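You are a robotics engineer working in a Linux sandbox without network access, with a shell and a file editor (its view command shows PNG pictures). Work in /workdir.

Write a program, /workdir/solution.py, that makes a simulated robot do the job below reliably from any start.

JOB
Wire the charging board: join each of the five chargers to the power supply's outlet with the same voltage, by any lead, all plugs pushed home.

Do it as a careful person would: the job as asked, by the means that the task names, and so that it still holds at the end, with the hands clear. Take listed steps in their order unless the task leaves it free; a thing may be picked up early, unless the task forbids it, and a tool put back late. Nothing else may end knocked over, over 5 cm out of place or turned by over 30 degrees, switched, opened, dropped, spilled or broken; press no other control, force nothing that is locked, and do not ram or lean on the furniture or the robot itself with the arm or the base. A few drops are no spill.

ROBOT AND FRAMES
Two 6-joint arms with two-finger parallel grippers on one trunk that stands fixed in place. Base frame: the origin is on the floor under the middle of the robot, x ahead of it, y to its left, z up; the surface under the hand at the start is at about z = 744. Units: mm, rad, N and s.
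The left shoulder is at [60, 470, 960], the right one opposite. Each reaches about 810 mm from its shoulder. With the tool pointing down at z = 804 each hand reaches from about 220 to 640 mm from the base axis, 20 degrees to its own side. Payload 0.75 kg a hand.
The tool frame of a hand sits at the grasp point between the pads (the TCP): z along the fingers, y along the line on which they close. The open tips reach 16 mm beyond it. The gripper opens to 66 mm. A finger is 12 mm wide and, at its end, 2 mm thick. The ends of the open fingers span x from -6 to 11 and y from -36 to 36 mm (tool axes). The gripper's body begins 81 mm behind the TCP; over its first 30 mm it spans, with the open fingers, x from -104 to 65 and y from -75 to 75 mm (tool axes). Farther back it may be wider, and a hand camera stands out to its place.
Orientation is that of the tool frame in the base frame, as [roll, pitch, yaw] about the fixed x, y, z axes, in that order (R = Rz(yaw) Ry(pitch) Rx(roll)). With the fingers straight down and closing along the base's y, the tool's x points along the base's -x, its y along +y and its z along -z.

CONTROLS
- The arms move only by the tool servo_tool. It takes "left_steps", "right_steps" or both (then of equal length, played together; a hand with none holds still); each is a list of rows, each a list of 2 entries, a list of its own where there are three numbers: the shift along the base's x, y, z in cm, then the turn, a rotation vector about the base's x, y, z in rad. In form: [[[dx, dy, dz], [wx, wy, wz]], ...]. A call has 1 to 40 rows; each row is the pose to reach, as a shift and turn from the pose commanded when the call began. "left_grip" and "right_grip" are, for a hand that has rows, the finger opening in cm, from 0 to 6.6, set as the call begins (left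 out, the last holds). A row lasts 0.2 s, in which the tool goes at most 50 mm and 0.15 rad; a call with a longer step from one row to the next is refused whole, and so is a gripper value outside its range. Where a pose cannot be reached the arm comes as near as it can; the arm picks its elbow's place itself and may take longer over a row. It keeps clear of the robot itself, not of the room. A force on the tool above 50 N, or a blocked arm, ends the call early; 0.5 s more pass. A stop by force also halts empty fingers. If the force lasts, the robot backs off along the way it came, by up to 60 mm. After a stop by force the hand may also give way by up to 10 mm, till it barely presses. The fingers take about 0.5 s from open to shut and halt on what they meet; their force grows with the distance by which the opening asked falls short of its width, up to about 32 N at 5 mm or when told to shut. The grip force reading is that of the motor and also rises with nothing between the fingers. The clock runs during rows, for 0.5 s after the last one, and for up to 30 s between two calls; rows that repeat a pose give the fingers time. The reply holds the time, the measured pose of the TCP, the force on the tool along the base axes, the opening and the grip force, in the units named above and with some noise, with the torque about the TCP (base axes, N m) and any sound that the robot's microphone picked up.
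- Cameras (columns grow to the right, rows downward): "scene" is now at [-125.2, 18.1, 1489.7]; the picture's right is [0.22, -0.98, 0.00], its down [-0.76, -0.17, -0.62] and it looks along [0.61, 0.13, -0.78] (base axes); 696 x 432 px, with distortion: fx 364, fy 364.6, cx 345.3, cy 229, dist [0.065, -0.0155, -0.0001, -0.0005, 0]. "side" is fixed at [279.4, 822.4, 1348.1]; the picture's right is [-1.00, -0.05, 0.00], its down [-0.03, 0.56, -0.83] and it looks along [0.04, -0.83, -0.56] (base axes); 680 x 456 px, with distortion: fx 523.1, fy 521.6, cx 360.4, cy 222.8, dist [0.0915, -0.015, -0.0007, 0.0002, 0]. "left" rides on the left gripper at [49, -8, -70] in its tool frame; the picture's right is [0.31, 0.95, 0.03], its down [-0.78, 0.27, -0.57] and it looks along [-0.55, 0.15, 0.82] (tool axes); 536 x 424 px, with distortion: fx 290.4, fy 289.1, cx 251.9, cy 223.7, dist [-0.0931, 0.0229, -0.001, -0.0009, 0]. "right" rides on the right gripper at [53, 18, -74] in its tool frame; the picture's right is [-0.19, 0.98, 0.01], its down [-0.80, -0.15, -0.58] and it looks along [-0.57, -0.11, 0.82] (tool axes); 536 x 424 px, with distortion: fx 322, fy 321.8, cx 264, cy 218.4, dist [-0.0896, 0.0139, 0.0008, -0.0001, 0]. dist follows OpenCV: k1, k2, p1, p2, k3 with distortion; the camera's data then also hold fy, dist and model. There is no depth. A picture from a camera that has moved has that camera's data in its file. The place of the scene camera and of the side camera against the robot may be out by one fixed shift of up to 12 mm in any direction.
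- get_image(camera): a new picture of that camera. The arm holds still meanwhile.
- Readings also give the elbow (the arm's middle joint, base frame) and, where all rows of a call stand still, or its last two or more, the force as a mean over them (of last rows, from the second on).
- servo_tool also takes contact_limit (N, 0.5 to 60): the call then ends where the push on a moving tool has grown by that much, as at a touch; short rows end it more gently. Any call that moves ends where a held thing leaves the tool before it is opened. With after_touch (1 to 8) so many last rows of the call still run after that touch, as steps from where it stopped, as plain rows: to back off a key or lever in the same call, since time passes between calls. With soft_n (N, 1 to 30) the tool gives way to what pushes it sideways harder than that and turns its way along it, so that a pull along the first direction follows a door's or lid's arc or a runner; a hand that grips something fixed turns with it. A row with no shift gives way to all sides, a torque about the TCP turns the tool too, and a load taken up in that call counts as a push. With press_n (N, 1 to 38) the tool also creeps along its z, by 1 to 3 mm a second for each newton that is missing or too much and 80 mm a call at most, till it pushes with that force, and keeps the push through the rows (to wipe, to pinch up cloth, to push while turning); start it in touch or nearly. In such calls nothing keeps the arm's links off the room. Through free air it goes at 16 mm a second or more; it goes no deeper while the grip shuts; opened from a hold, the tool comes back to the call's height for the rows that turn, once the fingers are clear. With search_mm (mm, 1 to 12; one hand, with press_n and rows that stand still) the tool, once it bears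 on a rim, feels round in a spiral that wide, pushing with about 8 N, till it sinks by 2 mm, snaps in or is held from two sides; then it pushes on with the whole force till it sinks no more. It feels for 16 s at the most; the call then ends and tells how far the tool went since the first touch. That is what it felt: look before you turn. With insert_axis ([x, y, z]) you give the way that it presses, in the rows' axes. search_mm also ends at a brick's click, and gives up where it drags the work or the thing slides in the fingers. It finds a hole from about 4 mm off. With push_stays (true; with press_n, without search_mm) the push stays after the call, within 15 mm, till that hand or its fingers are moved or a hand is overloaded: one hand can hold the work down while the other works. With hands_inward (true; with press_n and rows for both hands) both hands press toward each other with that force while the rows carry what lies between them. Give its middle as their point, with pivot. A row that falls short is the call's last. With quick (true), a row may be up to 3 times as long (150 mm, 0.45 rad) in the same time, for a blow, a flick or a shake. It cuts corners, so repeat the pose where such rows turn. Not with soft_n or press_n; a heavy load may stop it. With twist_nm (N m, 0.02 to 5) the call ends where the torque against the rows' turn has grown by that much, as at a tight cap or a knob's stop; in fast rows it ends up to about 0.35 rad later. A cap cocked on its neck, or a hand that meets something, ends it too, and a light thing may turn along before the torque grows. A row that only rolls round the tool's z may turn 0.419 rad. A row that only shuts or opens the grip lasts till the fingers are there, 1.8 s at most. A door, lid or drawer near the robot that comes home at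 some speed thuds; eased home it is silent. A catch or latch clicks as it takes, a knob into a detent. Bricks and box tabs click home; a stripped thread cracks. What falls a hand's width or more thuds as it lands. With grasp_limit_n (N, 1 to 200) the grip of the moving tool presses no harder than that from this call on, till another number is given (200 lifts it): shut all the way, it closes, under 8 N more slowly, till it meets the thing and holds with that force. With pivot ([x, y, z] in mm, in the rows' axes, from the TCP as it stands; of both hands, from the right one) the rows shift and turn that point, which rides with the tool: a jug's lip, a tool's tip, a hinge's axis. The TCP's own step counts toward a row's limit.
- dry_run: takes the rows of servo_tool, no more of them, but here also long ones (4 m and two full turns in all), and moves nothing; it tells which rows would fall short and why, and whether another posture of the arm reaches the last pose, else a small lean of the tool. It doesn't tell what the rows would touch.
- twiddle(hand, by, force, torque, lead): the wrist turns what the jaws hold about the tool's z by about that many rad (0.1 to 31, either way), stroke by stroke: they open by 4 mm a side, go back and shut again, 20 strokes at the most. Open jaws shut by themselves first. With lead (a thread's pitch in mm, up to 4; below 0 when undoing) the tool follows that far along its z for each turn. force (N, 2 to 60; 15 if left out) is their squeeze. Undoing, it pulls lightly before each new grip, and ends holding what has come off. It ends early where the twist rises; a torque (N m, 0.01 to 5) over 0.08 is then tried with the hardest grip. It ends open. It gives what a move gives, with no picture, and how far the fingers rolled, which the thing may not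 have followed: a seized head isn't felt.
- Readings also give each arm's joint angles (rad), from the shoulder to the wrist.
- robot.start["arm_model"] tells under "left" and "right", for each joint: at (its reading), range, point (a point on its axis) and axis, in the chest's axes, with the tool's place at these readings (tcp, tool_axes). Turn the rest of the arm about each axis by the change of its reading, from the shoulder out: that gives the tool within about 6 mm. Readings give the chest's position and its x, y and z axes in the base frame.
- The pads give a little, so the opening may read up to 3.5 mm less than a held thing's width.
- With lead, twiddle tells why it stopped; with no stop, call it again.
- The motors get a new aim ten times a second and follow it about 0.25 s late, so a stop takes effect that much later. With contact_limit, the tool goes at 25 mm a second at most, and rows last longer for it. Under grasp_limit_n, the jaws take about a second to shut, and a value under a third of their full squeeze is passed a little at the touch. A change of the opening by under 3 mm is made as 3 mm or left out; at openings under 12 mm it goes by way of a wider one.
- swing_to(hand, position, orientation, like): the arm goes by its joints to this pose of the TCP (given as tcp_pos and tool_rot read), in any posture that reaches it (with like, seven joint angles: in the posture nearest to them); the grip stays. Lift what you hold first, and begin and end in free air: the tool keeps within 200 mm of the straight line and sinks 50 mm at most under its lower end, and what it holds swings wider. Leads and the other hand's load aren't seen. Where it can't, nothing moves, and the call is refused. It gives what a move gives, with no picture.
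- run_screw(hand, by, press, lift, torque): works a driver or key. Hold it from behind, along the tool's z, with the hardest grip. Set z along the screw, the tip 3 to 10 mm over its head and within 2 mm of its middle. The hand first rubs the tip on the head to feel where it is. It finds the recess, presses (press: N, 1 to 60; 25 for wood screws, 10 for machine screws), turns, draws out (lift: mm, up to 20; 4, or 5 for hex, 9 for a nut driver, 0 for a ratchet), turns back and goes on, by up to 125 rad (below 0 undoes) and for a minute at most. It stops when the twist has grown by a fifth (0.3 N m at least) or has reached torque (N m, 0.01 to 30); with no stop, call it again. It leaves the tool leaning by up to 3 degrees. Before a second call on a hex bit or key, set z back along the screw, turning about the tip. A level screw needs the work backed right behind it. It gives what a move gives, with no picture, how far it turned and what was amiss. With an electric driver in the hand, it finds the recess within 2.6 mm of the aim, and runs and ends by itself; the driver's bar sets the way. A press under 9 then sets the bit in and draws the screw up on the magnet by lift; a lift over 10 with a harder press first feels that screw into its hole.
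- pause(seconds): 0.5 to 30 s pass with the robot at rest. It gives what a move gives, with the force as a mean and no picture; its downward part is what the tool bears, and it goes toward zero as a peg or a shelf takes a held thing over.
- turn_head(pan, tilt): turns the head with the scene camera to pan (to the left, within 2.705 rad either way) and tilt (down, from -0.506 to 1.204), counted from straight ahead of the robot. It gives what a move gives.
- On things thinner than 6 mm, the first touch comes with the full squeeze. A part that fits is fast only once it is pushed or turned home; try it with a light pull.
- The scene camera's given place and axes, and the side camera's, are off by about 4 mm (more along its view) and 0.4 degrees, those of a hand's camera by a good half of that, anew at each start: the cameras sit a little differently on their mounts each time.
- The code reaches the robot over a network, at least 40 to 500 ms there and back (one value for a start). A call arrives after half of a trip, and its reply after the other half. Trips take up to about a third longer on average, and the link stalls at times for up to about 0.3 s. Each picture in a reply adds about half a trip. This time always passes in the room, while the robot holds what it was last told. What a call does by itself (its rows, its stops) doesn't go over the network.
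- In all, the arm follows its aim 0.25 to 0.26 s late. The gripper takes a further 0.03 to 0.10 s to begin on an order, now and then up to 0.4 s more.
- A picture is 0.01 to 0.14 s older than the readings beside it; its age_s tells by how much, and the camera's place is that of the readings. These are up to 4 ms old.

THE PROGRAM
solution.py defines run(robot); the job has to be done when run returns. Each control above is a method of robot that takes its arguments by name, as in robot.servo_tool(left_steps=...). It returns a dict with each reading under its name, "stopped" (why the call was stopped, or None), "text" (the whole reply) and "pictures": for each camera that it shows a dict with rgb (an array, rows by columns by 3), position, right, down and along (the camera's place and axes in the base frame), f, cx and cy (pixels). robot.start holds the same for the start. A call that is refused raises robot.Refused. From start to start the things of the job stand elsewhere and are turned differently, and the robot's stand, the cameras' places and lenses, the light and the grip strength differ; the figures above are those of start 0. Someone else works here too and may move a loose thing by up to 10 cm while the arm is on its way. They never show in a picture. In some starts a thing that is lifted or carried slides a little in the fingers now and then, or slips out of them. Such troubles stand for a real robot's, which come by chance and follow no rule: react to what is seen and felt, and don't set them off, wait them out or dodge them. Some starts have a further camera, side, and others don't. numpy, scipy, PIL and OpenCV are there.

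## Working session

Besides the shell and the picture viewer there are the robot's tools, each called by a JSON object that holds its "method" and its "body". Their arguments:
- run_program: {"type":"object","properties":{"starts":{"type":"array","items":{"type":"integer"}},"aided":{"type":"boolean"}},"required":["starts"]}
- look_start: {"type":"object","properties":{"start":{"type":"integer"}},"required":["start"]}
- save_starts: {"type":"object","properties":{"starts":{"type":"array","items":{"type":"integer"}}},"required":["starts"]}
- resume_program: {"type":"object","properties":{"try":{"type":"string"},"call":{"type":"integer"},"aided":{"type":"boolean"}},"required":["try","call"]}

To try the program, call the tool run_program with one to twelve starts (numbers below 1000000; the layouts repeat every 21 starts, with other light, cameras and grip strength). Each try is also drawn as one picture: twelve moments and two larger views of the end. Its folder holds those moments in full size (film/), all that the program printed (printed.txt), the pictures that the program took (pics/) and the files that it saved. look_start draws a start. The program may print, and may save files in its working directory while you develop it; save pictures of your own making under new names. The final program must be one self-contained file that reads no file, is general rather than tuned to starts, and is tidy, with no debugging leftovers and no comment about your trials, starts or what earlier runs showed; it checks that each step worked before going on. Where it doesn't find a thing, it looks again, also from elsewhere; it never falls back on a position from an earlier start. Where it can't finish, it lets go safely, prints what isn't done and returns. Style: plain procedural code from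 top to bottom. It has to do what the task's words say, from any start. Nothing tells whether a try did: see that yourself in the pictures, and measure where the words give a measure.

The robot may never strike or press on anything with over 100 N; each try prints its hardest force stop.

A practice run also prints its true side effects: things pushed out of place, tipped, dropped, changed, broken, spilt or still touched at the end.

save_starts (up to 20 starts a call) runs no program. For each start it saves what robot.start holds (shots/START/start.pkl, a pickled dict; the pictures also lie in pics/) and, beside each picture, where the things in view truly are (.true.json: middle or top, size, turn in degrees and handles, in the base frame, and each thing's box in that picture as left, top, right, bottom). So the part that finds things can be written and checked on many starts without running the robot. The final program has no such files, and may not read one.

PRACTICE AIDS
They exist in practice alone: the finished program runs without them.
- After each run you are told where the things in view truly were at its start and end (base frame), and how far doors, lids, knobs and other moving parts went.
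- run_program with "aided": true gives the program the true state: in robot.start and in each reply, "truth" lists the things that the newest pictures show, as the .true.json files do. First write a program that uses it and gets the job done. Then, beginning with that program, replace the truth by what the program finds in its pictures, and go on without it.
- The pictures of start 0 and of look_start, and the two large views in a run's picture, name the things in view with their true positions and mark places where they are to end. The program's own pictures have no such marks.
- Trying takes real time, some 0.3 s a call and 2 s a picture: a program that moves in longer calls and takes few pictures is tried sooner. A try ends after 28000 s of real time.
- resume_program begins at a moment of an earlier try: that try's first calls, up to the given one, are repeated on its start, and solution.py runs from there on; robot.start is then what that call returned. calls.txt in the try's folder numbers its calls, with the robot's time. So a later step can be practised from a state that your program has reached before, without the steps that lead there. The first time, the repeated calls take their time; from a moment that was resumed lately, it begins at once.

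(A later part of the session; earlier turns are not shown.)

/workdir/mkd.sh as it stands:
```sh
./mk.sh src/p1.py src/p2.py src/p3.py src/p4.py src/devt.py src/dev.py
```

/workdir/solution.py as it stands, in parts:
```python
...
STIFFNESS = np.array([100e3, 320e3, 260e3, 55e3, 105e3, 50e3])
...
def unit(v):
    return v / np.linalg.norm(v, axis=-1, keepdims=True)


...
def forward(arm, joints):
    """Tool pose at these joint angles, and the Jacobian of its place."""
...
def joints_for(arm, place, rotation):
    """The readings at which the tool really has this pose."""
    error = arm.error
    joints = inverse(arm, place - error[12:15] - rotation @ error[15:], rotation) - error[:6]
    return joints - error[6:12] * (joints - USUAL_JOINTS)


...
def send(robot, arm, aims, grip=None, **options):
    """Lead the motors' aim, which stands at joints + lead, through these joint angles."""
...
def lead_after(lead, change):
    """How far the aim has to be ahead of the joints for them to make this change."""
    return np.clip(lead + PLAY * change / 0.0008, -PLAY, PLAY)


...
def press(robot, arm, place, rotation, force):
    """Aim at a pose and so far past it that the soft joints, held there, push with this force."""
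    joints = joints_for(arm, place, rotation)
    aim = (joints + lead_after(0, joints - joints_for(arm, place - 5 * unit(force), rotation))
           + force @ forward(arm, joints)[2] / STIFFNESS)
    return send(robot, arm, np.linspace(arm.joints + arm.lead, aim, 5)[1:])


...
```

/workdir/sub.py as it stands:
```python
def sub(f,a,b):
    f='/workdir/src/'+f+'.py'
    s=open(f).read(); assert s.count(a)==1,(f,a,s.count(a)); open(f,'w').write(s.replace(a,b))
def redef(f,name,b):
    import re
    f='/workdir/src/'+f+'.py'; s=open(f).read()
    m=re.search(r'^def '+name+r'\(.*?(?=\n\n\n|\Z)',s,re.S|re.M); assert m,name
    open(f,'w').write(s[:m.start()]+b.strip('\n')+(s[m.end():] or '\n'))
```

```bash
cd /workdir && cat src/p3.py; cat src/dev.py src/devt.py; cat ev.py jd.py k9.py k8.py
```

```text
# ---------------------------------------------------------------- the leads

# The leads are told apart by colour: three by their tint against the table, two by brightness.
TINTS = {"red": [0.5, -0.22, -0.28], "yellow": [0.42, 0.24, -0.66], "blue": [-0.36, -0.03, 0.39]}
LEADS = list(TINTS) + ["white", "black"]

# A plug at size 1, x toward the pin: the corners of its rounded body, and the sleeve behind it.
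PLUG_HALF, CABLE_HALF, BODY_END, PIN_END = 5.5, 2.4, 12.0, 22.0
BODY = np.array([np.multiply(signs, corner) for signs in itertools.product((-1, 1), repeat=3)
                 for corner in ([12, 4.3, 4.3], [10.8, 5.5, 4.3], [10.8, 4.3, 5.5])])
SLEEVE = np.array([[x, radius * np.cos(angle), radius * np.sin(angle)]
                   for x, radius in ((-12, 4.2), (-22, 3.0))
                   for angle in np.arange(12) * np.pi / 6])

# A plug and a stretch of cable from above, as zones: weight, how far ahead, length, how far to
# either side, width.
PLUG_ZONES = [(1, 0, 22, 0, 12), (0.4, -23, 18, 0, 6), (-0.7, 26, 16, 0, 16),
              (-0.9, 0, 44, 14.5, 7)]
CABLE_ZONES = [(1, 0, 44, 0, 5), (-2, 0, 44, 11, 7)]


def table_height(board):
    return board[2] - SOCKET_HEIGHT * board[4]


def lying_height(board):
    return table_height(board) + PLUG_HALF * board[4]


def on_table(board, points):
    """Whether points lie over the part of the table in front of the board."""
    along, _, out = board_coordinates(board, points)
    return (along < 318) & (out > 17) & (out < 278)


def ramp(values, low, high):
    return np.clip((values - low) / (high - low), 0, 1)


def disc(width):
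    return cv2.getStructuringElement(cv2.MORPH_ELLIPSE, (int(width / 2) * 2 + 1,) * 2)


def plan_view(board, camera, visible, middle, half_size, pitch):
    """The picture redrawn from above at the height of middle, as one map for each lead's colour."""
    x, y = grid(*[(m - half, m + half, pitch) for m, half in zip(middle, half_size)])
    points = np.stack([x, y, x * 0 + middle[2]], -1)
    pixels = project(camera, points)
    seen = sample(visible, pixels) > 0.99
    table = seen & on_table(board, points)
    if table.sum() < 100:
        return None
    tint = np.log(sample(cv2.GaussianBlur(camera.rgb, (0, 0), 0.6), pixels) + 6)
    light = tint.mean(2)
    tint -= light[..., None]
    headroom = np.log(261) - light
    tint -= np.median(tint[table], 0)
    light -= np.median(light[table])
    strength = np.linalg.norm(tint, axis=2) + 1e-6
    bare = np.where(table & (strength < 0.1) & (light > -0.7), light, 0)
    shade = cv2.medianBlur(np.uint8(255 * ramp(bare, -1, 1)), int(25 / pitch) * 2 + 1)
    light -= shade / 127.5 - 1
    maps = {name: ramp(tint @ usual / np.dot(usual, usual), 0.08, 1)
            * ramp(tint @ unit(usual) / strength, 0.86, 0.95) for name, usual in TINTS.items()}
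    warmth = (np.clip(tint[..., 0] - tint[..., 2], -0.01, 0.07)
              * ramp(cv2.dilate(strength, disc(9)), 0.18, 0.1))
    whitest = np.clip(light + headroom, 0.15, 0.5)
    maps["white"] = ramp(light + 3 * warmth, 0.04, whitest) * ramp(strength, 0.18, 0.1)
    maps["black"] = ramp(-light, 0.25, 1.1) * ramp(strength, 0.3, 0.18)
    maps = {name: np.float32(image * seen) for name, image in maps.items()}
    bulks = {name: cv2.morphologyEx(cv2.morphologyEx(image, cv2.MORPH_CLOSE, disc(gap / pitch)),
                                    cv2.MORPH_OPEN, disc(32 / pitch))
             for (name, image), gap in zip(maps.items(), (22, 22, 1, 1, 1))}
    boxes = table & (bulks["red"] + bulks["yellow"] > 0.5)
    thin = {name: (table & ~boxes) * np.maximum(image - cv2.dilate(bulks[name], disc(8 / pitch)), 0)
            for name, image in maps.items()}
    colours = np.float32(np.dstack([light, 3 * tint[..., ::2]]))
    return SimpleNamespace(eye=camera.place, points=points, pitch=pitch, seen=seen, maps=maps,
                           colours=colours, thin=thin, boxes=boxes)


def plan_pixels(plan, points):
    """Where a plan view shows these points."""
    corner, sight = plan.points[0, 0], points - plan.eye
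    level = plan.eye + sight * (corner[2] - plan.eye[2]) / sight[..., 2:]
    return (level - corner)[..., 1::-1] / plan.pitch


def spot_shapes(plan, lead, zones, weights=1.0):
    """Places and headings where a lead's map shows a pattern, the likeliest first."""
    stride = round(2 / plan.pitch)
    image = cv2.blur(plan.thin[lead], (stride, stride))[::stride, ::stride]
    x, y = grid(*[(-36, 37, 2.0)] * 2)
    yaws, scores = np.arange(36) * np.pi / 18, []
    for yaw in yaws:
        ahead, aside = x * np.cos(yaw) + y * np.sin(yaw), y * np.cos(yaw) - x * np.sin(yaw)
        pattern = 0
        for weight, middle, length, side, width in zones:
            inside = (ramp(abs(ahead - middle), length / 2 + 1, length / 2 - 1)
                      * ramp(abs(abs(aside) - side), width / 2 + 1, width / 2 - 1))
            pattern = pattern + weight * inside / inside.sum()
        scores.append(cv2.filter2D(image, -1, pattern, borderType=cv2.BORDER_CONSTANT))
    score, best = weights * np.max(scores, 0), np.argmax(scores, 0)
    tops = np.argwhere((score == ndimage.maximum_filter(score, 21)) & (score > 0.15))
    return sorted((SimpleNamespace(lead=lead, place=plan.points[i * stride, j * stride], pitch=0.0,
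                                   yaw=yaws[best[i, j]], score=score[i, j]) for i, j in tops),
                  key=lambda found: -found.score)


def free_space(board, plan, lead):
    """How far each point of a plan is from the other leads and from the table's edges."""
    others = np.max([image for other, image in plan.maps.items() if other != lead], 0)
    bare = (others < 0.18) & on_table(board, plan.points)
    return plan.pitch * ndimage.distance_transform_edt(bare)


def plug_points(board, pose, points):
    """Points of a plug whose pose is x, y, z, yaw, pitch and roll."""
    rotation = turn(UP * pose[3]) @ turn([0, -pose[4], 0]) @ turn([pose[5], 0, 0])
    return pose[:3] + board[4] * points @ rotation.T


def edge_steps(plan, image, points, count, width):
    """By how much a map falls off across the outline of a convex thing, all round it."""
    hull = cv2.convexHull(np.float32(plan_pixels(plan, points)))[:, 0]
    sides = np.roll(hull, -1, 0) - hull
    lengths = np.hypot(*sides.T) + 1e-6
    ends = np.cumsum(lengths)
    way = (np.arange(count) + 0.5) / count * ends[-1]
    k = np.searchsorted(ends, way)
    tangents = sides[k] / lengths[k, None]
    outline = hull[k] + sides[k] - tangents * (ends[k] - way)[:, None]
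    outward = tangents[:, ::-1] * [1, -1] * width / plan.pitch
    inside, outside = sample(image, np.array([outline - outward, outline + outward]))
    return inside - outside


def outline_match(board, plans, lead, pose, width, any_edge=True):
    """How well the views show a plug's outline: as an edge of its lead's map, or as any edge."""
    matches = []
    for plan, (part, count) in itertools.product(plans, ((BODY, 90), (SLEEVE, 40))):
        points = plug_points(board, pose, part)
        match = edge_steps(plan, plan.maps[lead], points, count, width)
        if any_edge:
            step = np.linalg.norm(edge_steps(plan, plan.colours, points, count, width), axis=1)
            match = step / (step + 0.15) + 0.1 * match
        matches.append(match)
    return np.concatenate(matches).mean()


def plug_score(board, plans, lead, pose):
    """How far the views bear out a plug of this colour lying in this pose, up to about 1."""
    def share(points):
        points = plug_points(board, pose, points)
        return np.mean([sample(plan.maps[lead], plan_pixels(plan, points)) > 0.25
                        for plan in plans])

    inside = share(BODY * np.linspace(0.1, 0.7, 4)[:, None, None])
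    beside = share(np.linspace([[-10, -11, 0], [-10, 11, 0]], [[15, -11, 0], [15, 11, 0]], 11))
    lying = -8 < pose[2] - lying_height(board) < 22
    return lying * (inside - beside) * outline_match(board, plans, lead, pose, 1.0)


def fit_plug(board, plans, plug):
    """Fit a plug's outline to close views."""
    flat = np.r_[plug.place[:2], lying_height(board), plug.yaw, 0, 0]

    def oddness(pose):
        return np.log1p(np.sum(((pose - flat)[[2, 4, 5]] / [2, 0.04, 0.1]) ** 2))

    pose = flat
    for width, fine in ((3.0, False), (1.5, False), (1.0, True), (0.6, True)):
        pose, _ = climb(
            lambda v: 100 * outline_match(board, plans, plug.lead, v, width, fine) - oddness(v),
            pose, width * np.array([0.8, 0.8, 0.8, 0.05, 0.04 * fine, 0.08 * fine]))
    return changed(plug, place=pose[:3], yaw=pose[3], pitch=pose[4], roll=pose[5],
                   score=plug_score(board, plans, plug.lead, pose))


def fit_cable(plans, stretch):
    """Fit a straight stretch of cable to close views, as a place to take hold of it."""
    images = [cv2.GaussianBlur(plan.maps[stretch.lead], (0, 0), 3) for plan in plans]

    def fit(aside, up, bend):
        place, yaw = stretch.place + aside * heading(stretch.yaw + np.pi / 2), stretch.yaw + bend
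        lines = (place + up * UP + np.outer(np.arange(-15, 16), heading(yaw))
                 + np.outer([-5, 0, 5], heading(yaw + np.pi / 2))[:, None])
        score = min(sample(image, plan_pixels(plan, lines)).mean(1) @ [-1, 1, -1]
                    for plan, image in zip(plans, images))
        return changed(stretch, place=place, yaw=yaw, score=score, half=CABLE_HALF, direct=False)

    ways = itertools.product(range(-20, 21), range(-6, 25, 3), np.linspace(-0.4, 0.4, 9))
    return max(itertools.starmap(fit, ways), key=lambda hold: hold.score)


def trace_lead(board, plans, plug):
    """Places on the plug's body and on the cable behind it where the fingers might take hold."""
    axis = heading(plug.yaw) * np.cos(plug.pitch) + UP * np.sin(plug.pitch)
    holds = [changed(plug, place=plug.place - behind * axis, behind=behind,
                     half=PLUG_HALF * board[4]) for behind in (1, 3.5, -1.5, 6)]
    place, yaw = plug.place - PIN_END * board[4] * axis, plug.yaw
    for behind in range(30, 130, 8):
        bends = np.linspace(-0.6, 0.6, 25)
        rays = place - np.array([np.outer(np.arange(4, 18), heading(yaw + bend)) for bend in bends])
        cover = np.mean([sample(cv2.GaussianBlur(plan.maps[plug.lead], (0, 0), 3),
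                                plan_pixels(plan, rays)).mean(1) for plan in plans], 0)
        best = (cover * np.cos(bends / 2)).argmax()
        if cover[best] < 0.1:
            break
        place, yaw = rays[best, 4], yaw + bends[best]
        if cover[best] > 0.3:
            holds.append(changed(plug, place=np.r_[place[:2], lying_height(board)], yaw=yaw,
                                 pitch=0.0, behind=behind, half=CABLE_HALF))
    return holds


def finger_room(plans, hold):
    """The free width to the right and to the left of a hold."""
    span = 7.5 if hold.half > CABLE_HALF else 18
    aside, ahead = grid((0, 12, 0.5), (-span, span, 1.0))
    room = []
    for side in (-1, 1):
        points = (hold.place + ahead[..., None] * heading(hold.yaw)
                  + side * (hold.half + aside[..., None]) * heading(hold.yaw + np.pi / 2))
        pixels = [plan_pixels(plan, points) for plan in plans]
        taken = np.all([sample(plan.seen, at) < 0.5 for plan, at in zip(plans, pixels)], 0)
        for lead in LEADS:
            shown = np.array([sample(plan.maps[lead], at) for plan, at in zip(plans, pixels)])
            # A shadow looks like the black lead, but not from both sides.
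            there = shown.min(0) > 0.55 if lead == "black" else shown.max(0) > 0.4
            taken |= there & ((lead != hold.lead) | (aside > 5))
        room.append(aside[taken.sum(1) > 1, 0].min(initial=12))
    return np.array(room)


def seat_gap(job, view, socket):
    """How far a picture shows the plug in a socket off the face; None where it can't tell."""
    board, lead, label = job.board, job.seated[socket], job.labels[socket]
    along = socket_row(board)[socket]
    _, _, points, colours = face_patch(view, board, socket)
    face = cv2.GaussianBlur(colours.mean(2), (0, 0), 2)
    _, likeness, _, (j, i) = cv2.minMaxLoc(cv2.matchTemplate(face, label, cv2.TM_CCOEFF_NORMED))
    shift = (on_board(board, along, LABEL_RISE * board[4])
             - points[i + label.shape[0] // 2, j + label.shape[1] // 2])
    plan = plan_view(board, changed(view, place=view.place + shift), finger_mask(view),
                     on_board(board, along, 0, 30), (70, 70), 0.5)
    if plan is None or likeness < 0.6:
        return None

    def match(aside, gap, roll):
        place = on_board(board, along + aside, 0, BODY_END * board[4] + gap)
        return outline_match(board, [plan], lead, np.r_[place, board[3], 0, roll], 0.7)

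    best = max(itertools.product(np.arange(-1.5, 1.6, 0.5), np.arange(-3, 10, 0.5),
                                 np.arange(4) * np.pi / 8), key=lambda way: match(*way))
    note('seat', socket, lead, likeness, shift, np.array(best), match(*best))  # dev
    return best[1] if match(*best) > 0.5 else None

# ---- development only
import pickle, time, base64, zlib, traceback
np.set_printoptions(precision=2, suppress=True, linewidth=220)
DEV = SimpleNamespace(moves=[], views=[], n=0, log=[], truth=None, clock=0, out=[])
def note(*a):
    DEV.out.append(f'[{DEV.n} {DEV.clock:.0f}s] ' + ' '.join(f'{x:.2f}' if isinstance(x, (float, np.floating)) else str(x) for x in a))
def keep(tag, **k):
    DEV.log.append((DEV.n, tag, zlib.compress(pickle.dumps(dict(k, truth=DEV.truth)), 1)))
def slim(job):
    return changed(job, views=[])
class Proxy:
    def __init__(s, r): s.r = r; s.start = r.start; s.Refused = r.Refused; DEV.truth = r.start.get('truth')
    def __getattr__(s, k):
        def f(**a):
            DEV.n += 1
            r = getattr(s.r, k)(**a)
            DEV.truth = r.get('truth', DEV.truth); DEV.clock = r.get('clock', DEV.clock); DEV.reply = r
            if k == 'servo_tool':
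                h = 'left' if 'left_steps' in a else 'right'
                DEV.moves.append(dict(n=DEV.n, h=h, rows=np.array(a[h + '_steps']), opts=[o for o in a if not o.endswith('steps')], stopped=r['stopped'], **{o[len(h) + 1:]: v for o, v in r.items() if o.startswith(h + '_')}))
            if k != 'get_image':
                extra = [l[:95] for l in r['text'].split('head pan, tilt')[-1].split('\n')[1:] if not l.startswith('stops so far') and 'as much as was asked' not in l]
                extra += [l for l in r['text'].split('\n') if 'first touch' in l]
                if extra: note('REPLY', k, extra)
            return r
        return f
_run = run
def run(robot):
    t = time.process_time()
    try: _run(Proxy(robot))
    except Exception as e:
        if str(e) != "done": note(traceback.format_exc()); print(traceback.format_exc())
    keep('moves', moves=DEV.moves, start={k: v for k, v in robot.start.items() if k not in ('pictures', 'truth')})
    note('cpu', time.process_time() - t)
    pickle.dump(DEV.log, open('log.pkl', 'wb')); open('notes.txt', 'w').write('\n'.join(DEV.out) + '\n')
def truth_plugs():
    T = DEV.truth if isinstance(DEV.truth, list) else DEV.truth['things']
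    out = {}
    for t in T:
        if t['name'].endswith('lead'):
            c = t['name'].split()[0]; K = np.array(t['corners'])
            for p in T:
                if p['name'] == c + ' barrel plug':
                    m = np.array(p['centre']); k = K[np.linalg.norm(K - m, axis=1).argmin()]
                    out.setdefault(c, []).append((m, unit(m - k)))
    for c in out: out[c].sort(key=lambda v: -v[0][1])
    return out
def shot(robot, arm, tag):
    v = hand_view(robot, arm); keep(tag, view=v); return v
def where(job, arm, point):
    p, R = true_pose(arm); d = p + R @ point - job.board[:3]
    return np.array([d @ heading(job.board[3] + np.pi / 2), d[2], -d @ heading(job.board[3])])
def wrapped(angle):
    return (angle + np.pi) % (2 * np.pi) - np.pi
from ld import *
import re
def judge(P):
    P=sorted(P,key=lambda p:-p[1][1]); X=np.array([p[1] for p in P])
    if len(P)!=10: return f'{len(P)} plugs'
    sl=np.median([(a[0]-b[0])/(a[1]-b[1]+1e-6) for a,b in itertools.combinations(X,2) if abs(a[1]-b[1])>150]); r=X[:,0]-sl*X[:,1]; r-=np.median(r)
    ok=all(P[a][0]==P[b][0] for a,b in ((0,4),(1,6),(7,2),(8,3),(9,5)))
    return f"pairs {ok} out {-r.min():.1f} z-range {np.ptp(X[:,2]):.0f} " + ('OK' if ok and r.min()>-1.3 and np.ptp(X[:,2])<4 else 'BAD')
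if __name__=='__main__':
  for run in sys.argv[1:]:
    T=load(run,['scene'])[-1]['truth']; print('==',run,end=' ')
    if T:
        T=T if isinstance(T,list) else T['things']; print(judge([(t['name'].split()[0],t['centre']) for t in T if 'barrel' in t['name']]),end=' ')
    txt=re.sub(r' +',' ',open(run+'/notes.txt').read()).replace('[ ','[').replace(' ]',']'); txt=re.sub(r' \d+s\]',']',txt)
    txt=re.sub(r"(, )?'stopped in row . \(\w+ hand\): the arm was blocked[^']*'",'BLK',txt)
    blocks=re.split(r'\n(?=\[\d+\] (?:---- PLUG|seat|sweep))',txt)
    print('steps',txt.count('---- PLUG'),'gaps',[float(g) for g in re.findall(r'seat .* \[\S+ (\S+) \S+\] \S+\n',txt)],'forces',''.join(f' {x}+{float(y):.1f}' for x,y in re.findall(r'push (\d+) [^\n]*\n(?:[^\n]*REPLY[^\n]*\n)?[^\n]*more (\S+)',txt)))
    for b in blocks[1:]:
        L=b.split('\n')
        if 'SEATED' in b and 'FAILED' not in b and 'stopped' not in b and not re.search(r'closed 1[2-6]',b): continue
        if ' seat ' in L[0] and 'closed' not in b and 'stopped' not in b: continue
        out=[]
        for k,l in enumerate(L):
            if ' push ' in l and k+1<len(L) and (' push ' in L[k+1] or 'snap' in L[k+1]): continue
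            if ' down ' in l or ' more ' in l or 'heard: snap' in l or re.search(r'fit 0.[6-9].*pitch -?0.0',l) or 'cpu' in l: continue
            l=l.replace('REPLY servo_tool ','').replace('stopped in row','stop').replace('---- ','')
            l=re.sub(r'closed (\S+) \[.*?\] hover (\S+) lateral',r'cl \1 h \2 lat',l).replace('score ','s').replace('PLUG ','').replace('roll 0.00','').replace('roll -0.00','').replace('m 0.00','')
            l=re.sub(r'((?:front|push \d+) \[.*?\]) \S+ \[.*',r'\1',l)
            out.append((l if k==0 else re.sub(r'^\[\d+\] ','',l))[:90])
        print(' ',' | '.join(out))
import sys
from ev import judge
for l in sys.stdin:
    w=l.split()
    if not w: continue
    v=list(map(float,w[1:])); P=[('krwby'[k//2],v[3*k:3*k+3]) for k in range(len(v)//3)]
    print(w[0],judge(P))
from ld import *
import re
rows=[]
for run in sys.argv[1:]:
    M={m['n']:m for m in load(run,['moves'])[0]['moves']}
    P={int(n):f for n,f in re.findall(r'\[(\d+) \d+s\] (push \d+|more) ',open(run+'/notes.txt').read())}
    for n in sorted(P):
        if n-1 not in P or M[n-1]['stopped']: cum=np.zeros((2,3)); p0=np.array(M[max(k for k in M if k<n)]['tcp_pos']); fresh=n-1 in P
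        m=M[n]; cum=cum+m['rows'][-1]*[[10],[1]]; lead=cum[0]-(np.array(m['tcp_pos'])-p0)
        rows.append((np.linalg.norm(lead),np.linalg.norm(cum[1]),bool(m['stopped']),fresh,int(re.search(r'row (\d)',m['stopped'])[1]) if m['stopped'] and 'row' in m['stopped'] else 0,m['ft_force'][0],np.linalg.norm(m['rows'][-1,0])*10,np.linalg.norm(m['torque'])))
R=np.array(rows)
for lo in range(20,110,8):
    s=(R[:,0]>=lo)&(R[:,0]<lo+8); a=s&(R[:,3]==0); b=s&(R[:,3]==1); ok=s&(R[:,2]==0)
    print(lo,'ramp',a.sum(),int(R[a,2].sum()),'| from zero',b.sum(),int(R[b,2].sum()),'| force if unblocked',np.percentile(-R[ok,5],[5,50,95,100]).round() if ok.any() else '')
from ld import *
import re
rows=[]
for run in sys.argv[1:]:
    M={m['n']:m for m in load(run,['moves'])[0]['moves']}
    P=[int(n) for n in re.findall(r'\[(\d+) \d+s\] (?:push|more) ',open(run+'/notes.txt').read())]
    for n in P:
        if n+1 in P or any(n+k not in M for k in range(4)) or not any('grip' in o for o in M[n+2]['opts']): continue
        r,g,l=M[n+1],M[n+2],M[n+3]
        back=10*r['rows'][-1,0]; jump=np.subtract(g['tcp_pos'],r['tcp_pos']); err=np.subtract(l['tcp_pos'],g['tcp_pos'])-10*l['rows'][-1,0]
        rows.append((np.linalg.norm(back),np.linalg.norm(r['rows'][-1,1]),run[5:8]+run[14:],n,r['h'][0],bool(M[n]['stopped']),jump,err,r['ft_force'][0],np.array(M[n]['tcp_pos'])-back,M[n]['joint angles'][3]))
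rows.sort(key=lambda r:-np.linalg.norm(r[6]))
print(len(rows),'blocked',sum(r[5] for r in rows))
for r in rows[:9]: print(f'{r[0]:.0f} {r[1]:.2f}',*r[2:6],r[6].round(),r[7].round(),r[8],r[9].round(),r[10])
print('longest leads')
for r in sorted(rows,key=lambda r:-r[0])[:10]: print(f'{r[0]:.0f} {r[1]:.2f}',*r[2:6],r[6].round(),r[7].round(),r[8],r[9].round(),r[10])
```

```bash
cd /workdir && python3 - <<'P'
from sub import *
redef('p1','press','''def press(robot, arm, place, rotation, force):
    """Aim at a pose and so far past it that the soft joints, held there, push with this force.

    A hard push eases off to 12 N in the same call, as the robot may give up an aim left far off.
    """
    joints = joints_for(arm, place, rotation)
    touch = joints + lead_after(0, joints - joints_for(arm, place - 5 * unit(force), rotation))
    strain = force @ forward(arm, joints)[2] / STIFFNESS
    aims = list(np.linspace(arm.joints + arm.lead, touch + strain, 5)[1:])
    kept = 12 / np.linalg.norm(force)
    if kept < 0.9:
        aims += [touch + share * strain for share in (1, 1, *np.linspace(1, kept, 4))]
    return send(robot, arm, aims)
''')
P
./mkd.sh; grep -n "def press" -A16 solution.py; python3 -c "print([(s,s%21) for s in range(137,160)])"
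```

```text
277:def press(robot, arm, place, rotation, force):
278-    """Aim at a pose and so far past it that the soft joints, held there, push with this force.
279-
280-    A hard push eases off to 12 N in the same call, as the robot may give up an aim left far off.
281-    """
282-    joints = joints_for(arm, place, rotation)
283-    touch = joints + lead_after(0, joints - joints_for(arm, place - 5 * unit(force), rotation))
284-    strain = force @ forward(arm, joints)[2] / STIFFNESS
285-    aims = list(np.linspace(arm.joints + arm.lead, touch + strain, 5)[1:])
286-    kept = 12 / np.linalg.norm(force)
287-    if kept < 0.9:
288-        aims += [touch + share * strain for share in (1, 1, *np.linspace(1, kept, 4))]
289-    return send(robot, arm, aims)
290-
291-
292-def set_grip(robot, arm, opening):
293-    lead = arm.lead
[(137, 11), (138, 12), (139, 13), (140, 14), (141, 15), (142, 16), (143, 17), (144, 18), (145, 19), (146, 20), (147, 0), (148, 1), (149, 2), (150, 3), (151, 4), (152, 5), (153, 6), (154, 7), (155, 8), (156, 9), (157, 10), (158, 11), (159, 12)]
```

{"method": "run_program", "body": {"starts": [134,137,139,141,142,143,144], "aided": true}}

```text
start 134: the program ran to its end; ended at 1213 s after 662 calls; force stops 0; side effects: none; picture: runs/029_start134/film.png
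truly, at the start (base frame, mm): black lead middle [357.0, -134.0, 742.0]; black barrel plug middle [318.0, 82.0, 745.0], turned -164.0 degrees; black barrel plug middle [397.0, -350.0, 745.0], turned 20.0 degrees; red lead middle [347.0, -20.0, 744.0]; red barrel plug middle [396.0, 177.0, 745.0], turned 38.0 degrees; red barrel plug middle [354.0, -229.0, 745.0], turned 20.0 degrees; white lead middle [404.0, -108.0, 742.0]; white barrel plug middle [361.0, 106.0, 745.0], turned -100.0 degrees; white barrel plug middle [423.0, -325.0, 745.0], turned 76.0 degrees; blue lead middle [443.0, 36.0, 742.0]; blue barrel plug middle [382.0, 237.0, 745.0], turned 75.0 degrees; blue barrel plug middle [450.0, -182.0, 745.0], turned -38.0 degrees; yellow lead middle [483.0, -54.0, 742.0]; yellow barrel plug middle [474.0, 160.0, 745.0], turned 22.0 degrees; yellow barrel plug middle [548.0, -257.0, 745.0], turned 56.0 degrees; insert box middle [361.0, -410.0, 762.0], turned -100.0 degrees
truly, at the end (base frame, mm): black lead middle [452.0, -200.0, 758.0]; black barrel plug middle [535.0, -62.0, 774.0], turned -84.0 degrees; black barrel plug middle [561.0, -322.0, 774.0], turned -154.0 degrees; red lead middle [475.0, 28.0, 756.0]; red barrel plug middle [515.0, 135.0, 774.0], turned -82.0 degrees; red barrel plug middle [539.0, -100.0, 774.0], turned 95.0 degrees; white lead middle [434.0, -73.0, 755.0]; white barrel plug middle [524.0, 52.0, 774.0], turned 98.0 degrees; white barrel plug middle [546.0, -174.0, 774.0], turned 165.0 degrees; blue lead middle [422.0, 90.0, 753.0]; blue barrel plug middle [506.0, 225.0, 774.0], turned -100.0 degrees; blue barrel plug middle [531.0, -24.0, 774.0], turned -85.0 degrees; yellow lead middle [447.0, -125.0, 758.0]; yellow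 barrel plug middle [528.0, 14.0, 774.0], turned 98.0 degrees; yellow barrel plug middle [554.0, -248.0, 774.0], turned -84.0 degrees; insert box middle [369.0, -509.0, 762.0], turned -82.0 degrees

start 137: the program ran to its end; ended at 2958 s after 1569 calls; force stops 1, the hardest at 50 N; side effects: case white1 tipped; case white1 on the floor; case white1 was pushed out of place; case white1 was dropped, not set down; picture: runs/029_start137/film.png
truly, at the start (base frame, mm): black lead middle [273.0, 45.0, 738.0]; black barrel plug middle [251.0, 261.0, 742.0], turned 108.0 degrees; black barrel plug middle [317.0, -170.0, 742.0], turned -49.0 degrees; red lead middle [373.0, 65.0, 739.0]; red barrel plug middle [287.0, 255.0, 742.0], turned 168.0 degrees; red barrel plug middle [344.0, -130.0, 742.0], turned 164.0 degrees; white lead middle [377.0, 133.0, 738.0]; white barrel plug middle [363.0, 323.0, 742.0], turned 109.0 degrees; white barrel plug middle [391.0, -64.0, 742.0], turned -69.0 degrees; blue lead middle [410.0, 132.0, 738.0]; blue barrel plug middle [415.0, 343.0, 742.0], turned 97.0 degrees; blue barrel plug middle [455.0, -80.0, 742.0], turned -30.0 degrees; yellow lead middle [433.0, 126.0, 740.0]; yellow barrel plug middle [480.0, 311.0, 742.0], turned 118.0 degrees; yellow barrel plug middle [475.0, -73.0, 743.0], turned 151.0 degrees; insert box middle [443.0, -210.0, 758.0], turned -122.0 degrees
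truly, at the end (base frame, mm): black lead middle [409.0, 241.0, 753.0]; black barrel plug middle [493.0, 376.0, 771.0], turned -85.0 degrees; black barrel plug middle [521.0, 128.0, 771.0], turned 172.0 degrees; red lead middle [418.0, 151.0, 752.0]; red barrel plug middle [503.0, 287.0, 771.0], turned -90.0 degrees; red barrel plug middle [530.0, 50.0, 771.0], turned 97.0 degrees; white lead middle [425.0, -27.0, 745.0]; white barrel plug middle [365.0, 179.0, 742.0], turned 171.0 degrees; white barrel plug middle [555.0, -170.0, 772.0], turned 46.0 degrees; blue lead middle [437.0, 70.0, 763.0]; blue barrel plug middle [513.0, 206.0, 771.0], turned -156.0 degrees; blue barrel plug middle [538.0, -21.0, 771.0], turned -84.0 degrees; yellow lead middle [443.0, 25.0, 755.0]; yellow barrel plug middle [517.0, 167.0, 771.0], turned -172.0 degrees; yellow barrel plug middle [547.0, -95.0, 772.0], turned 15.0 degrees; lock cylinder middle [342.0, 566.0, 759.0], turned -84.0 degrees
Not done: the red charger is not joined to its outlet.

start 139: the program ran to its end; ended at 1004 s after 537 calls; force stops 0; side effects: none; picture: runs/029_start139/film.png
truly, at the start (base frame, mm): black lead middle [300.0, 35.0, 750.0]; black barrel plug middle [359.0, 236.0, 752.0], turned 129.0 degrees; black barrel plug middle [348.0, -157.0, 753.0], turned -60.0 degrees; red lead middle [328.0, -71.0, 749.0]; red barrel plug middle [360.0, 143.0, 752.0], turned -129.0 degrees; red barrel plug middle [283.0, -285.0, 752.0], turned 16.0 degrees; white lead middle [434.0, -170.0, 751.0]; white barrel plug middle [475.0, 40.0, 753.0], turned 69.0 degrees; white barrel plug middle [460.0, -381.0, 752.0], turned 89.0 degrees; blue lead middle [402.0, -27.0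, 751.0]; blue barrel plug middle [417.0, 179.0, 753.0], turned 151.0 degrees; blue barrel plug middle [453.0, -233.0, 754.0], turned -73.0 degrees; yellow lead middle [433.0, -126.0, 750.0]; yellow barrel plug middle [423.0, 69.0, 752.0], turned -167.0 degrees; yellow barrel plug middle [368.0, -315.0, 753.0], turned 172.0 degrees; square spindle middle [347.0, 430.0, 768.0], turned -94.0 degrees
truly, at the end (base frame, mm): black lead middle [435.0, 87.0, 763.0]; black barrel plug middle [539.0, 210.0, 781.0], turned -172.0 degrees; black barrel plug middle [522.0, -39.0, 781.0], turned -93.0 degrees; red lead middle [414.0, -199.0, 764.0]; red barrel plug middle [519.0, -76.0, 781.0], turned 171.0 degrees; red barrel plug middle [500.0, -338.0, 781.0], turned -159.0 degrees; white lead middle [421.0, -135.0, 761.0]; white barrel plug middle [524.0, -2.0, 781.0], turned -95.0 degrees; white barrel plug middle [505.0, -263.0, 781.0], turned -16.0 degrees; blue lead middle [427.0, 4.0, 762.0]; blue barrel plug middle [533.0, 121.0, 781.0], turned 164.0 degrees; blue barrel plug middle [516.0, -113.0, 782.0], turned -3.0 degrees; yellow lead middle [420.0, -76.0, 762.0]; yellow barrel plug middle [527.0, 36.0, 781.0], turned 90.0 degrees; yellow barrel plug middle [511.0, -188.0, 781.0], turned -179.0 degrees; insert box middle [365.0, -554.0, 767.0], turned -99.0 degrees

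start 141: the program ran to its end; ended at 978 s after 523 calls; force stops 0; side effects: none; picture: runs/029_start141/film.png
truly, at the start (base frame, mm): black lead middle [265.0, 31.0, 748.0]; black barrel plug middle [266.0, 241.0, 751.0], turned 138.0 degrees; black barrel plug middle [311.0, -170.0, 751.0], turned -40.0 degrees; red lead middle [392.0, 91.0, 748.0]; red barrel plug middle [367.0, 299.0, 751.0], turned 45.0 degrees; red barrel plug middle [363.0, -115.0, 751.0], turned -67.0 degrees; white lead middle [365.0, 13.0, 749.0]; white barrel plug middle [338.0, 211.0, 751.0], turned 146.0 degrees; white barrel plug middle [335.0, -202.0, 751.0], turned -146.0 degrees; blue lead middle [484.0, 24.0, 748.0]; blue barrel plug middle [470.0, 240.0, 751.0], turned -117.0 degrees; blue barrel plug middle [451.0, -192.0, 751.0], turned -79.0 degrees; yellow lead middle [433.0, -83.0, 748.0]; yellow barrel plug middle [424.0, 116.0, 751.0], turned 160.0 degrees; yellow barrel plug middle [458.0, -279.0, 751.0], turned -127.0 degrees; insert box middle [284.0, -335.0, 767.0], turned -67.0 degrees
truly, at the end (base frame, mm): black lead middle [402.0, -145.0, 763.0]; black barrel plug middle [500.0, -13.0, 781.0], turned -92.0 degrees; black barrel plug middle [494.0, -273.0, 781.0], turned -147.0 degrees; red lead middle [409.0, 145.0, 762.0]; red barrel plug middle [507.0, 277.0, 781.0], turned 166.0 degrees; red barrel plug middle [501.0, 27.0, 781.0], turned 84.0 degrees; white lead middle [401.0, 69.0, 762.0]; white barrel plug middle [505.0, 187.0, 781.0], turned 105.0 degrees; white barrel plug middle [499.0, -52.0, 781.0], turned 118.0 degrees; blue lead middle [400.0, -7.0, 760.0]; blue barrel plug middle [503.0, 106.0, 781.0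], turned -101.0 degrees; blue barrel plug middle [497.0, -123.0, 781.0], turned 117.0 degrees; yellow lead middle [403.0, -64.0, 762.0]; yellow barrel plug middle [502.0, 66.0, 780.0], turned -172.0 degrees; yellow barrel plug middle [495.0, -198.0, 781.0], turned -138.0 degrees; left case latch middle [517.0, -665.0, 957.0], turned to 85.0 degrees (shut 0.0, open 85.0)
truly, parts that move: left case latch turns from 0 (shut) to 85 (open) degrees: 85 at the start, 85 to 85 on the way, 85 at the end

start 142: the program ran to its end; ended at 1063 s after 615 calls; force stops 0; side effects: none; picture: runs/029_start142/film.png
truly, at the start (base frame, mm): black lead middle [296.0, -134.0, 735.0]; black barrel plug middle [329.0, 73.0, 738.0], turned 120.0 degrees; black barrel plug middle [300.0, -352.0, 738.0], turned -120.0 degrees; red lead middle [390.0, 37.0, 735.0]; red barrel plug middle [364.0, 231.0, 738.0], turned 107.0 degrees; red barrel plug middle [390.0, -179.0, 738.0], turned -56.0 degrees; white lead middle [369.0, -85.0, 737.0]; white barrel plug middle [346.0, 121.0, 739.0], turned 132.0 degrees; white barrel plug middle [357.0, -304.0, 738.0], turned -94.0 degrees; blue lead middle [454.0, -89.0, 737.0]; blue barrel plug middle [479.0, 123.0, 738.0], turned 150.0 degrees; blue barrel plug middle [474.0, -301.0, 738.0], turned 137.0 degrees; yellow lead middle [477.0, -34.0, 735.0]; yellow barrel plug middle [487.0, 163.0, 738.0], turned 121.0 degrees; yellow barrel plug middle [463.0, -248.0, 738.0], turned 44.0 degrees; insert box middle [291.0, -396.0, 754.0], turned -81.0 degrees
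truly, at the end (base frame, mm): black lead middle [411.0, -203.0, 750.0]; black barrel plug middle [513.0, -72.0, 768.0], turned 13.0 degrees; black barrel plug middle [498.0, -334.0, 767.0], turned 89.0 degrees; red lead middle [424.0, 95.0, 749.0]; red barrel plug middle [529.0, 215.0, 767.0], turned -100.0 degrees; red barrel plug middle [515.0, -34.0, 768.0], turned -87.0 degrees; white lead middle [416.0, 16.0, 749.0]; white barrel plug middle [524.0, 126.0, 767.0], turned -174.0 degrees; white barrel plug middle [510.0, -110.0, 767.0], turned 163.0 degrees; blue lead middle [417.0, -128.0, 747.0]; blue barrel plug middle [517.0, 4.0, 767.0], turned 90.0 degrees; blue barrel plug middle [502.0, -259.0, 767.0], turned -94.0 degrees; yellow lead middle [413.0, -57.0, 747.0]; yellow barrel plug middle [519.0, 42.0, 767.0], turned 90.0 degrees; yellow barrel plug middle [506.0, -184.0, 767.0], turned -128.0 degrees; left case latch middle [545.0, -667.0, 976.0], turned to 85.0 degrees (shut 0.0, open 85.0)
truly, parts that move: left case latch turns from 0 (shut) to 85 (open) degrees: 85 at the start, 85 to 85 on the way, 85 at the end

start 143: the program ran to its end; ended at 1139 s after 559 calls; force stops 0; side effects: none; picture: runs/029_start143/film.png
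truly, at the start (base frame, mm): black lead middle [350.0, 16.0, 748.0]; black barrel plug middle [353.0, 236.0, 749.0], turned 58.0 degrees; black barrel plug middle [343.0, -204.0, 750.0], turned -92.0 degrees; red lead middle [338.0, -59.0, 750.0]; red barrel plug middle [306.0, 152.0, 749.0], turned 121.0 degrees; red barrel plug middle [328.0, -275.0, 749.0], turned -143.0 degrees; white lead middle [468.0, 2.0, 748.0]; white barrel plug middle [489.0, 192.0, 751.0], turned 143.0 degrees; white barrel plug middle [431.0, -211.0, 750.0], turned 171.0 degrees; blue lead middle [417.0, -30.0, 746.0]; blue barrel plug middle [404.0, 184.0, 749.0], turned -146.0 degrees; blue barrel plug middle [374.0, -244.0, 749.0], turned 42.0 degrees; yellow lead middle [478.0, -63.0, 748.0]; yellow barrel plug middle [477.0, 157.0, 756.0], turned -9.0 degrees; yellow barrel plug middle [460.0, -281.0, 749.0], turned -1.0 degrees; insert box middle [306.0, -393.0, 764.0], turned -116.0 degrees
truly, at the end (base frame, mm): black lead middle [426.0, 71.0, 760.0]; black barrel plug middle [536.0, 188.0, 779.0], turned 178.0 degrees; black barrel plug middle [514.0, -61.0, 779.0], turned 107.0 degrees; red lead middle [403.0, -218.0, 764.0]; red barrel plug middle [511.0, -101.0, 779.0], turned -103.0 degrees; red barrel plug middle [489.0, -360.0, 779.0], turned 87.0 degrees; white lead middle [439.0, -132.0, 761.0]; white barrel plug middle [517.0, -22.0, 779.0], turned 84.0 degrees; white barrel plug middle [495.0, -285.0, 779.0], turned 85.0 degrees; blue lead middle [410.0, -84.0, 760.0]; blue barrel plug middle [521.0, 18.0, 779.0], turned 88.0 degrees; blue barrel plug middle [501.0, -211.0, 779.0], turned 88.0 degrees; yellow lead middle [435.0, -42.0, 757.0]; yellow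 barrel plug middle [528.0, 98.0, 779.0], turned -114.0 degrees; yellow barrel plug middle [507.0, -140.0, 779.0], turned 85.0 degrees; left case latch middle [539.0, -676.0, 982.0], turned to 85.0 degrees (shut 0.0, open 85.0)
truly, parts that move: left case latch turns from 0 (shut) to 85 (open) degrees: 85 at the start, 85 to 85 on the way, 85 at the end

start 144: the program ran to its end; ended at 1014 s after 569 calls; force stops 0; side effects: none; picture: runs/029_start144/film.png
truly, at the start (base frame, mm): black lead middle [319.0, 111.0, 744.0]; black barrel plug middle [287.0, 315.0, 747.0], turned 165.0 degrees; black barrel plug middle [291.0, -74.0, 747.0], turned -157.0 degrees; red lead middle [334.0, 148.0, 745.0]; red barrel plug middle [373.0, 351.0, 747.0], turned 149.0 degrees; red barrel plug middle [350.0, -60.0, 747.0], turned -106.0 degrees; white lead middle [401.0, 144.0, 745.0]; white barrel plug middle [416.0, 361.0, 747.0], turned 43.0 degrees; white barrel plug middle [398.0, -74.0, 747.0], turned -51.0 degrees; blue lead middle [394.0, 31.0, 744.0]; blue barrel plug middle [378.0, 247.0, 747.0], turned 147.0 degrees; blue barrel plug middle [426.0, -184.0, 747.0], turned -21.0 degrees; yellow lead middle [435.0, 111.0, 744.0]; yellow barrel plug middle [478.0, 319.0, 747.0], turned 134.0 degrees; yellow barrel plug middle [460.0, -103.0, 747.0], turned -16.0 degrees; insert box middle [377.0, -321.0, 763.0], turned -109.0 degrees
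truly, at the end (base frame, mm): black lead middle [484.0, -107.0, 767.0]; black barrel plug middle [532.0, 42.0, 776.0], turned -87.0 degrees; black barrel plug middle [551.0, -220.0, 776.0], turned -26.0 degrees; red lead middle [425.0, 192.0, 759.0]; red barrel plug middle [510.0, 328.0, 775.0], turned -87.0 degrees; red barrel plug middle [529.0, 79.0, 775.0], turned -111.0 degrees; white lead middle [428.0, 107.0, 757.0]; white barrel plug middle [517.0, 239.0, 775.0], turned -127.0 degrees; white barrel plug middle [535.0, 5.0, 775.0], turned 96.0 degrees; blue lead middle [434.0, 27.0, 756.0]; blue barrel plug middle [524.0, 153.0, 775.0], turned -165.0 degrees; blue barrel plug middle [540.0, -71.0, 775.0], turned -86.0 degrees; yellow lead middle [440.0, -11.0, 757.0]; yellow barrel plug middle [526.0, 116.0, 775.0], turned -157.0 degrees; yellow barrel plug middle [545.0, -145.0, 775.0], turned -168.0 degrees; lock cylinder middle [364.0, 523.0, 765.0], turned -86.0 degrees
```

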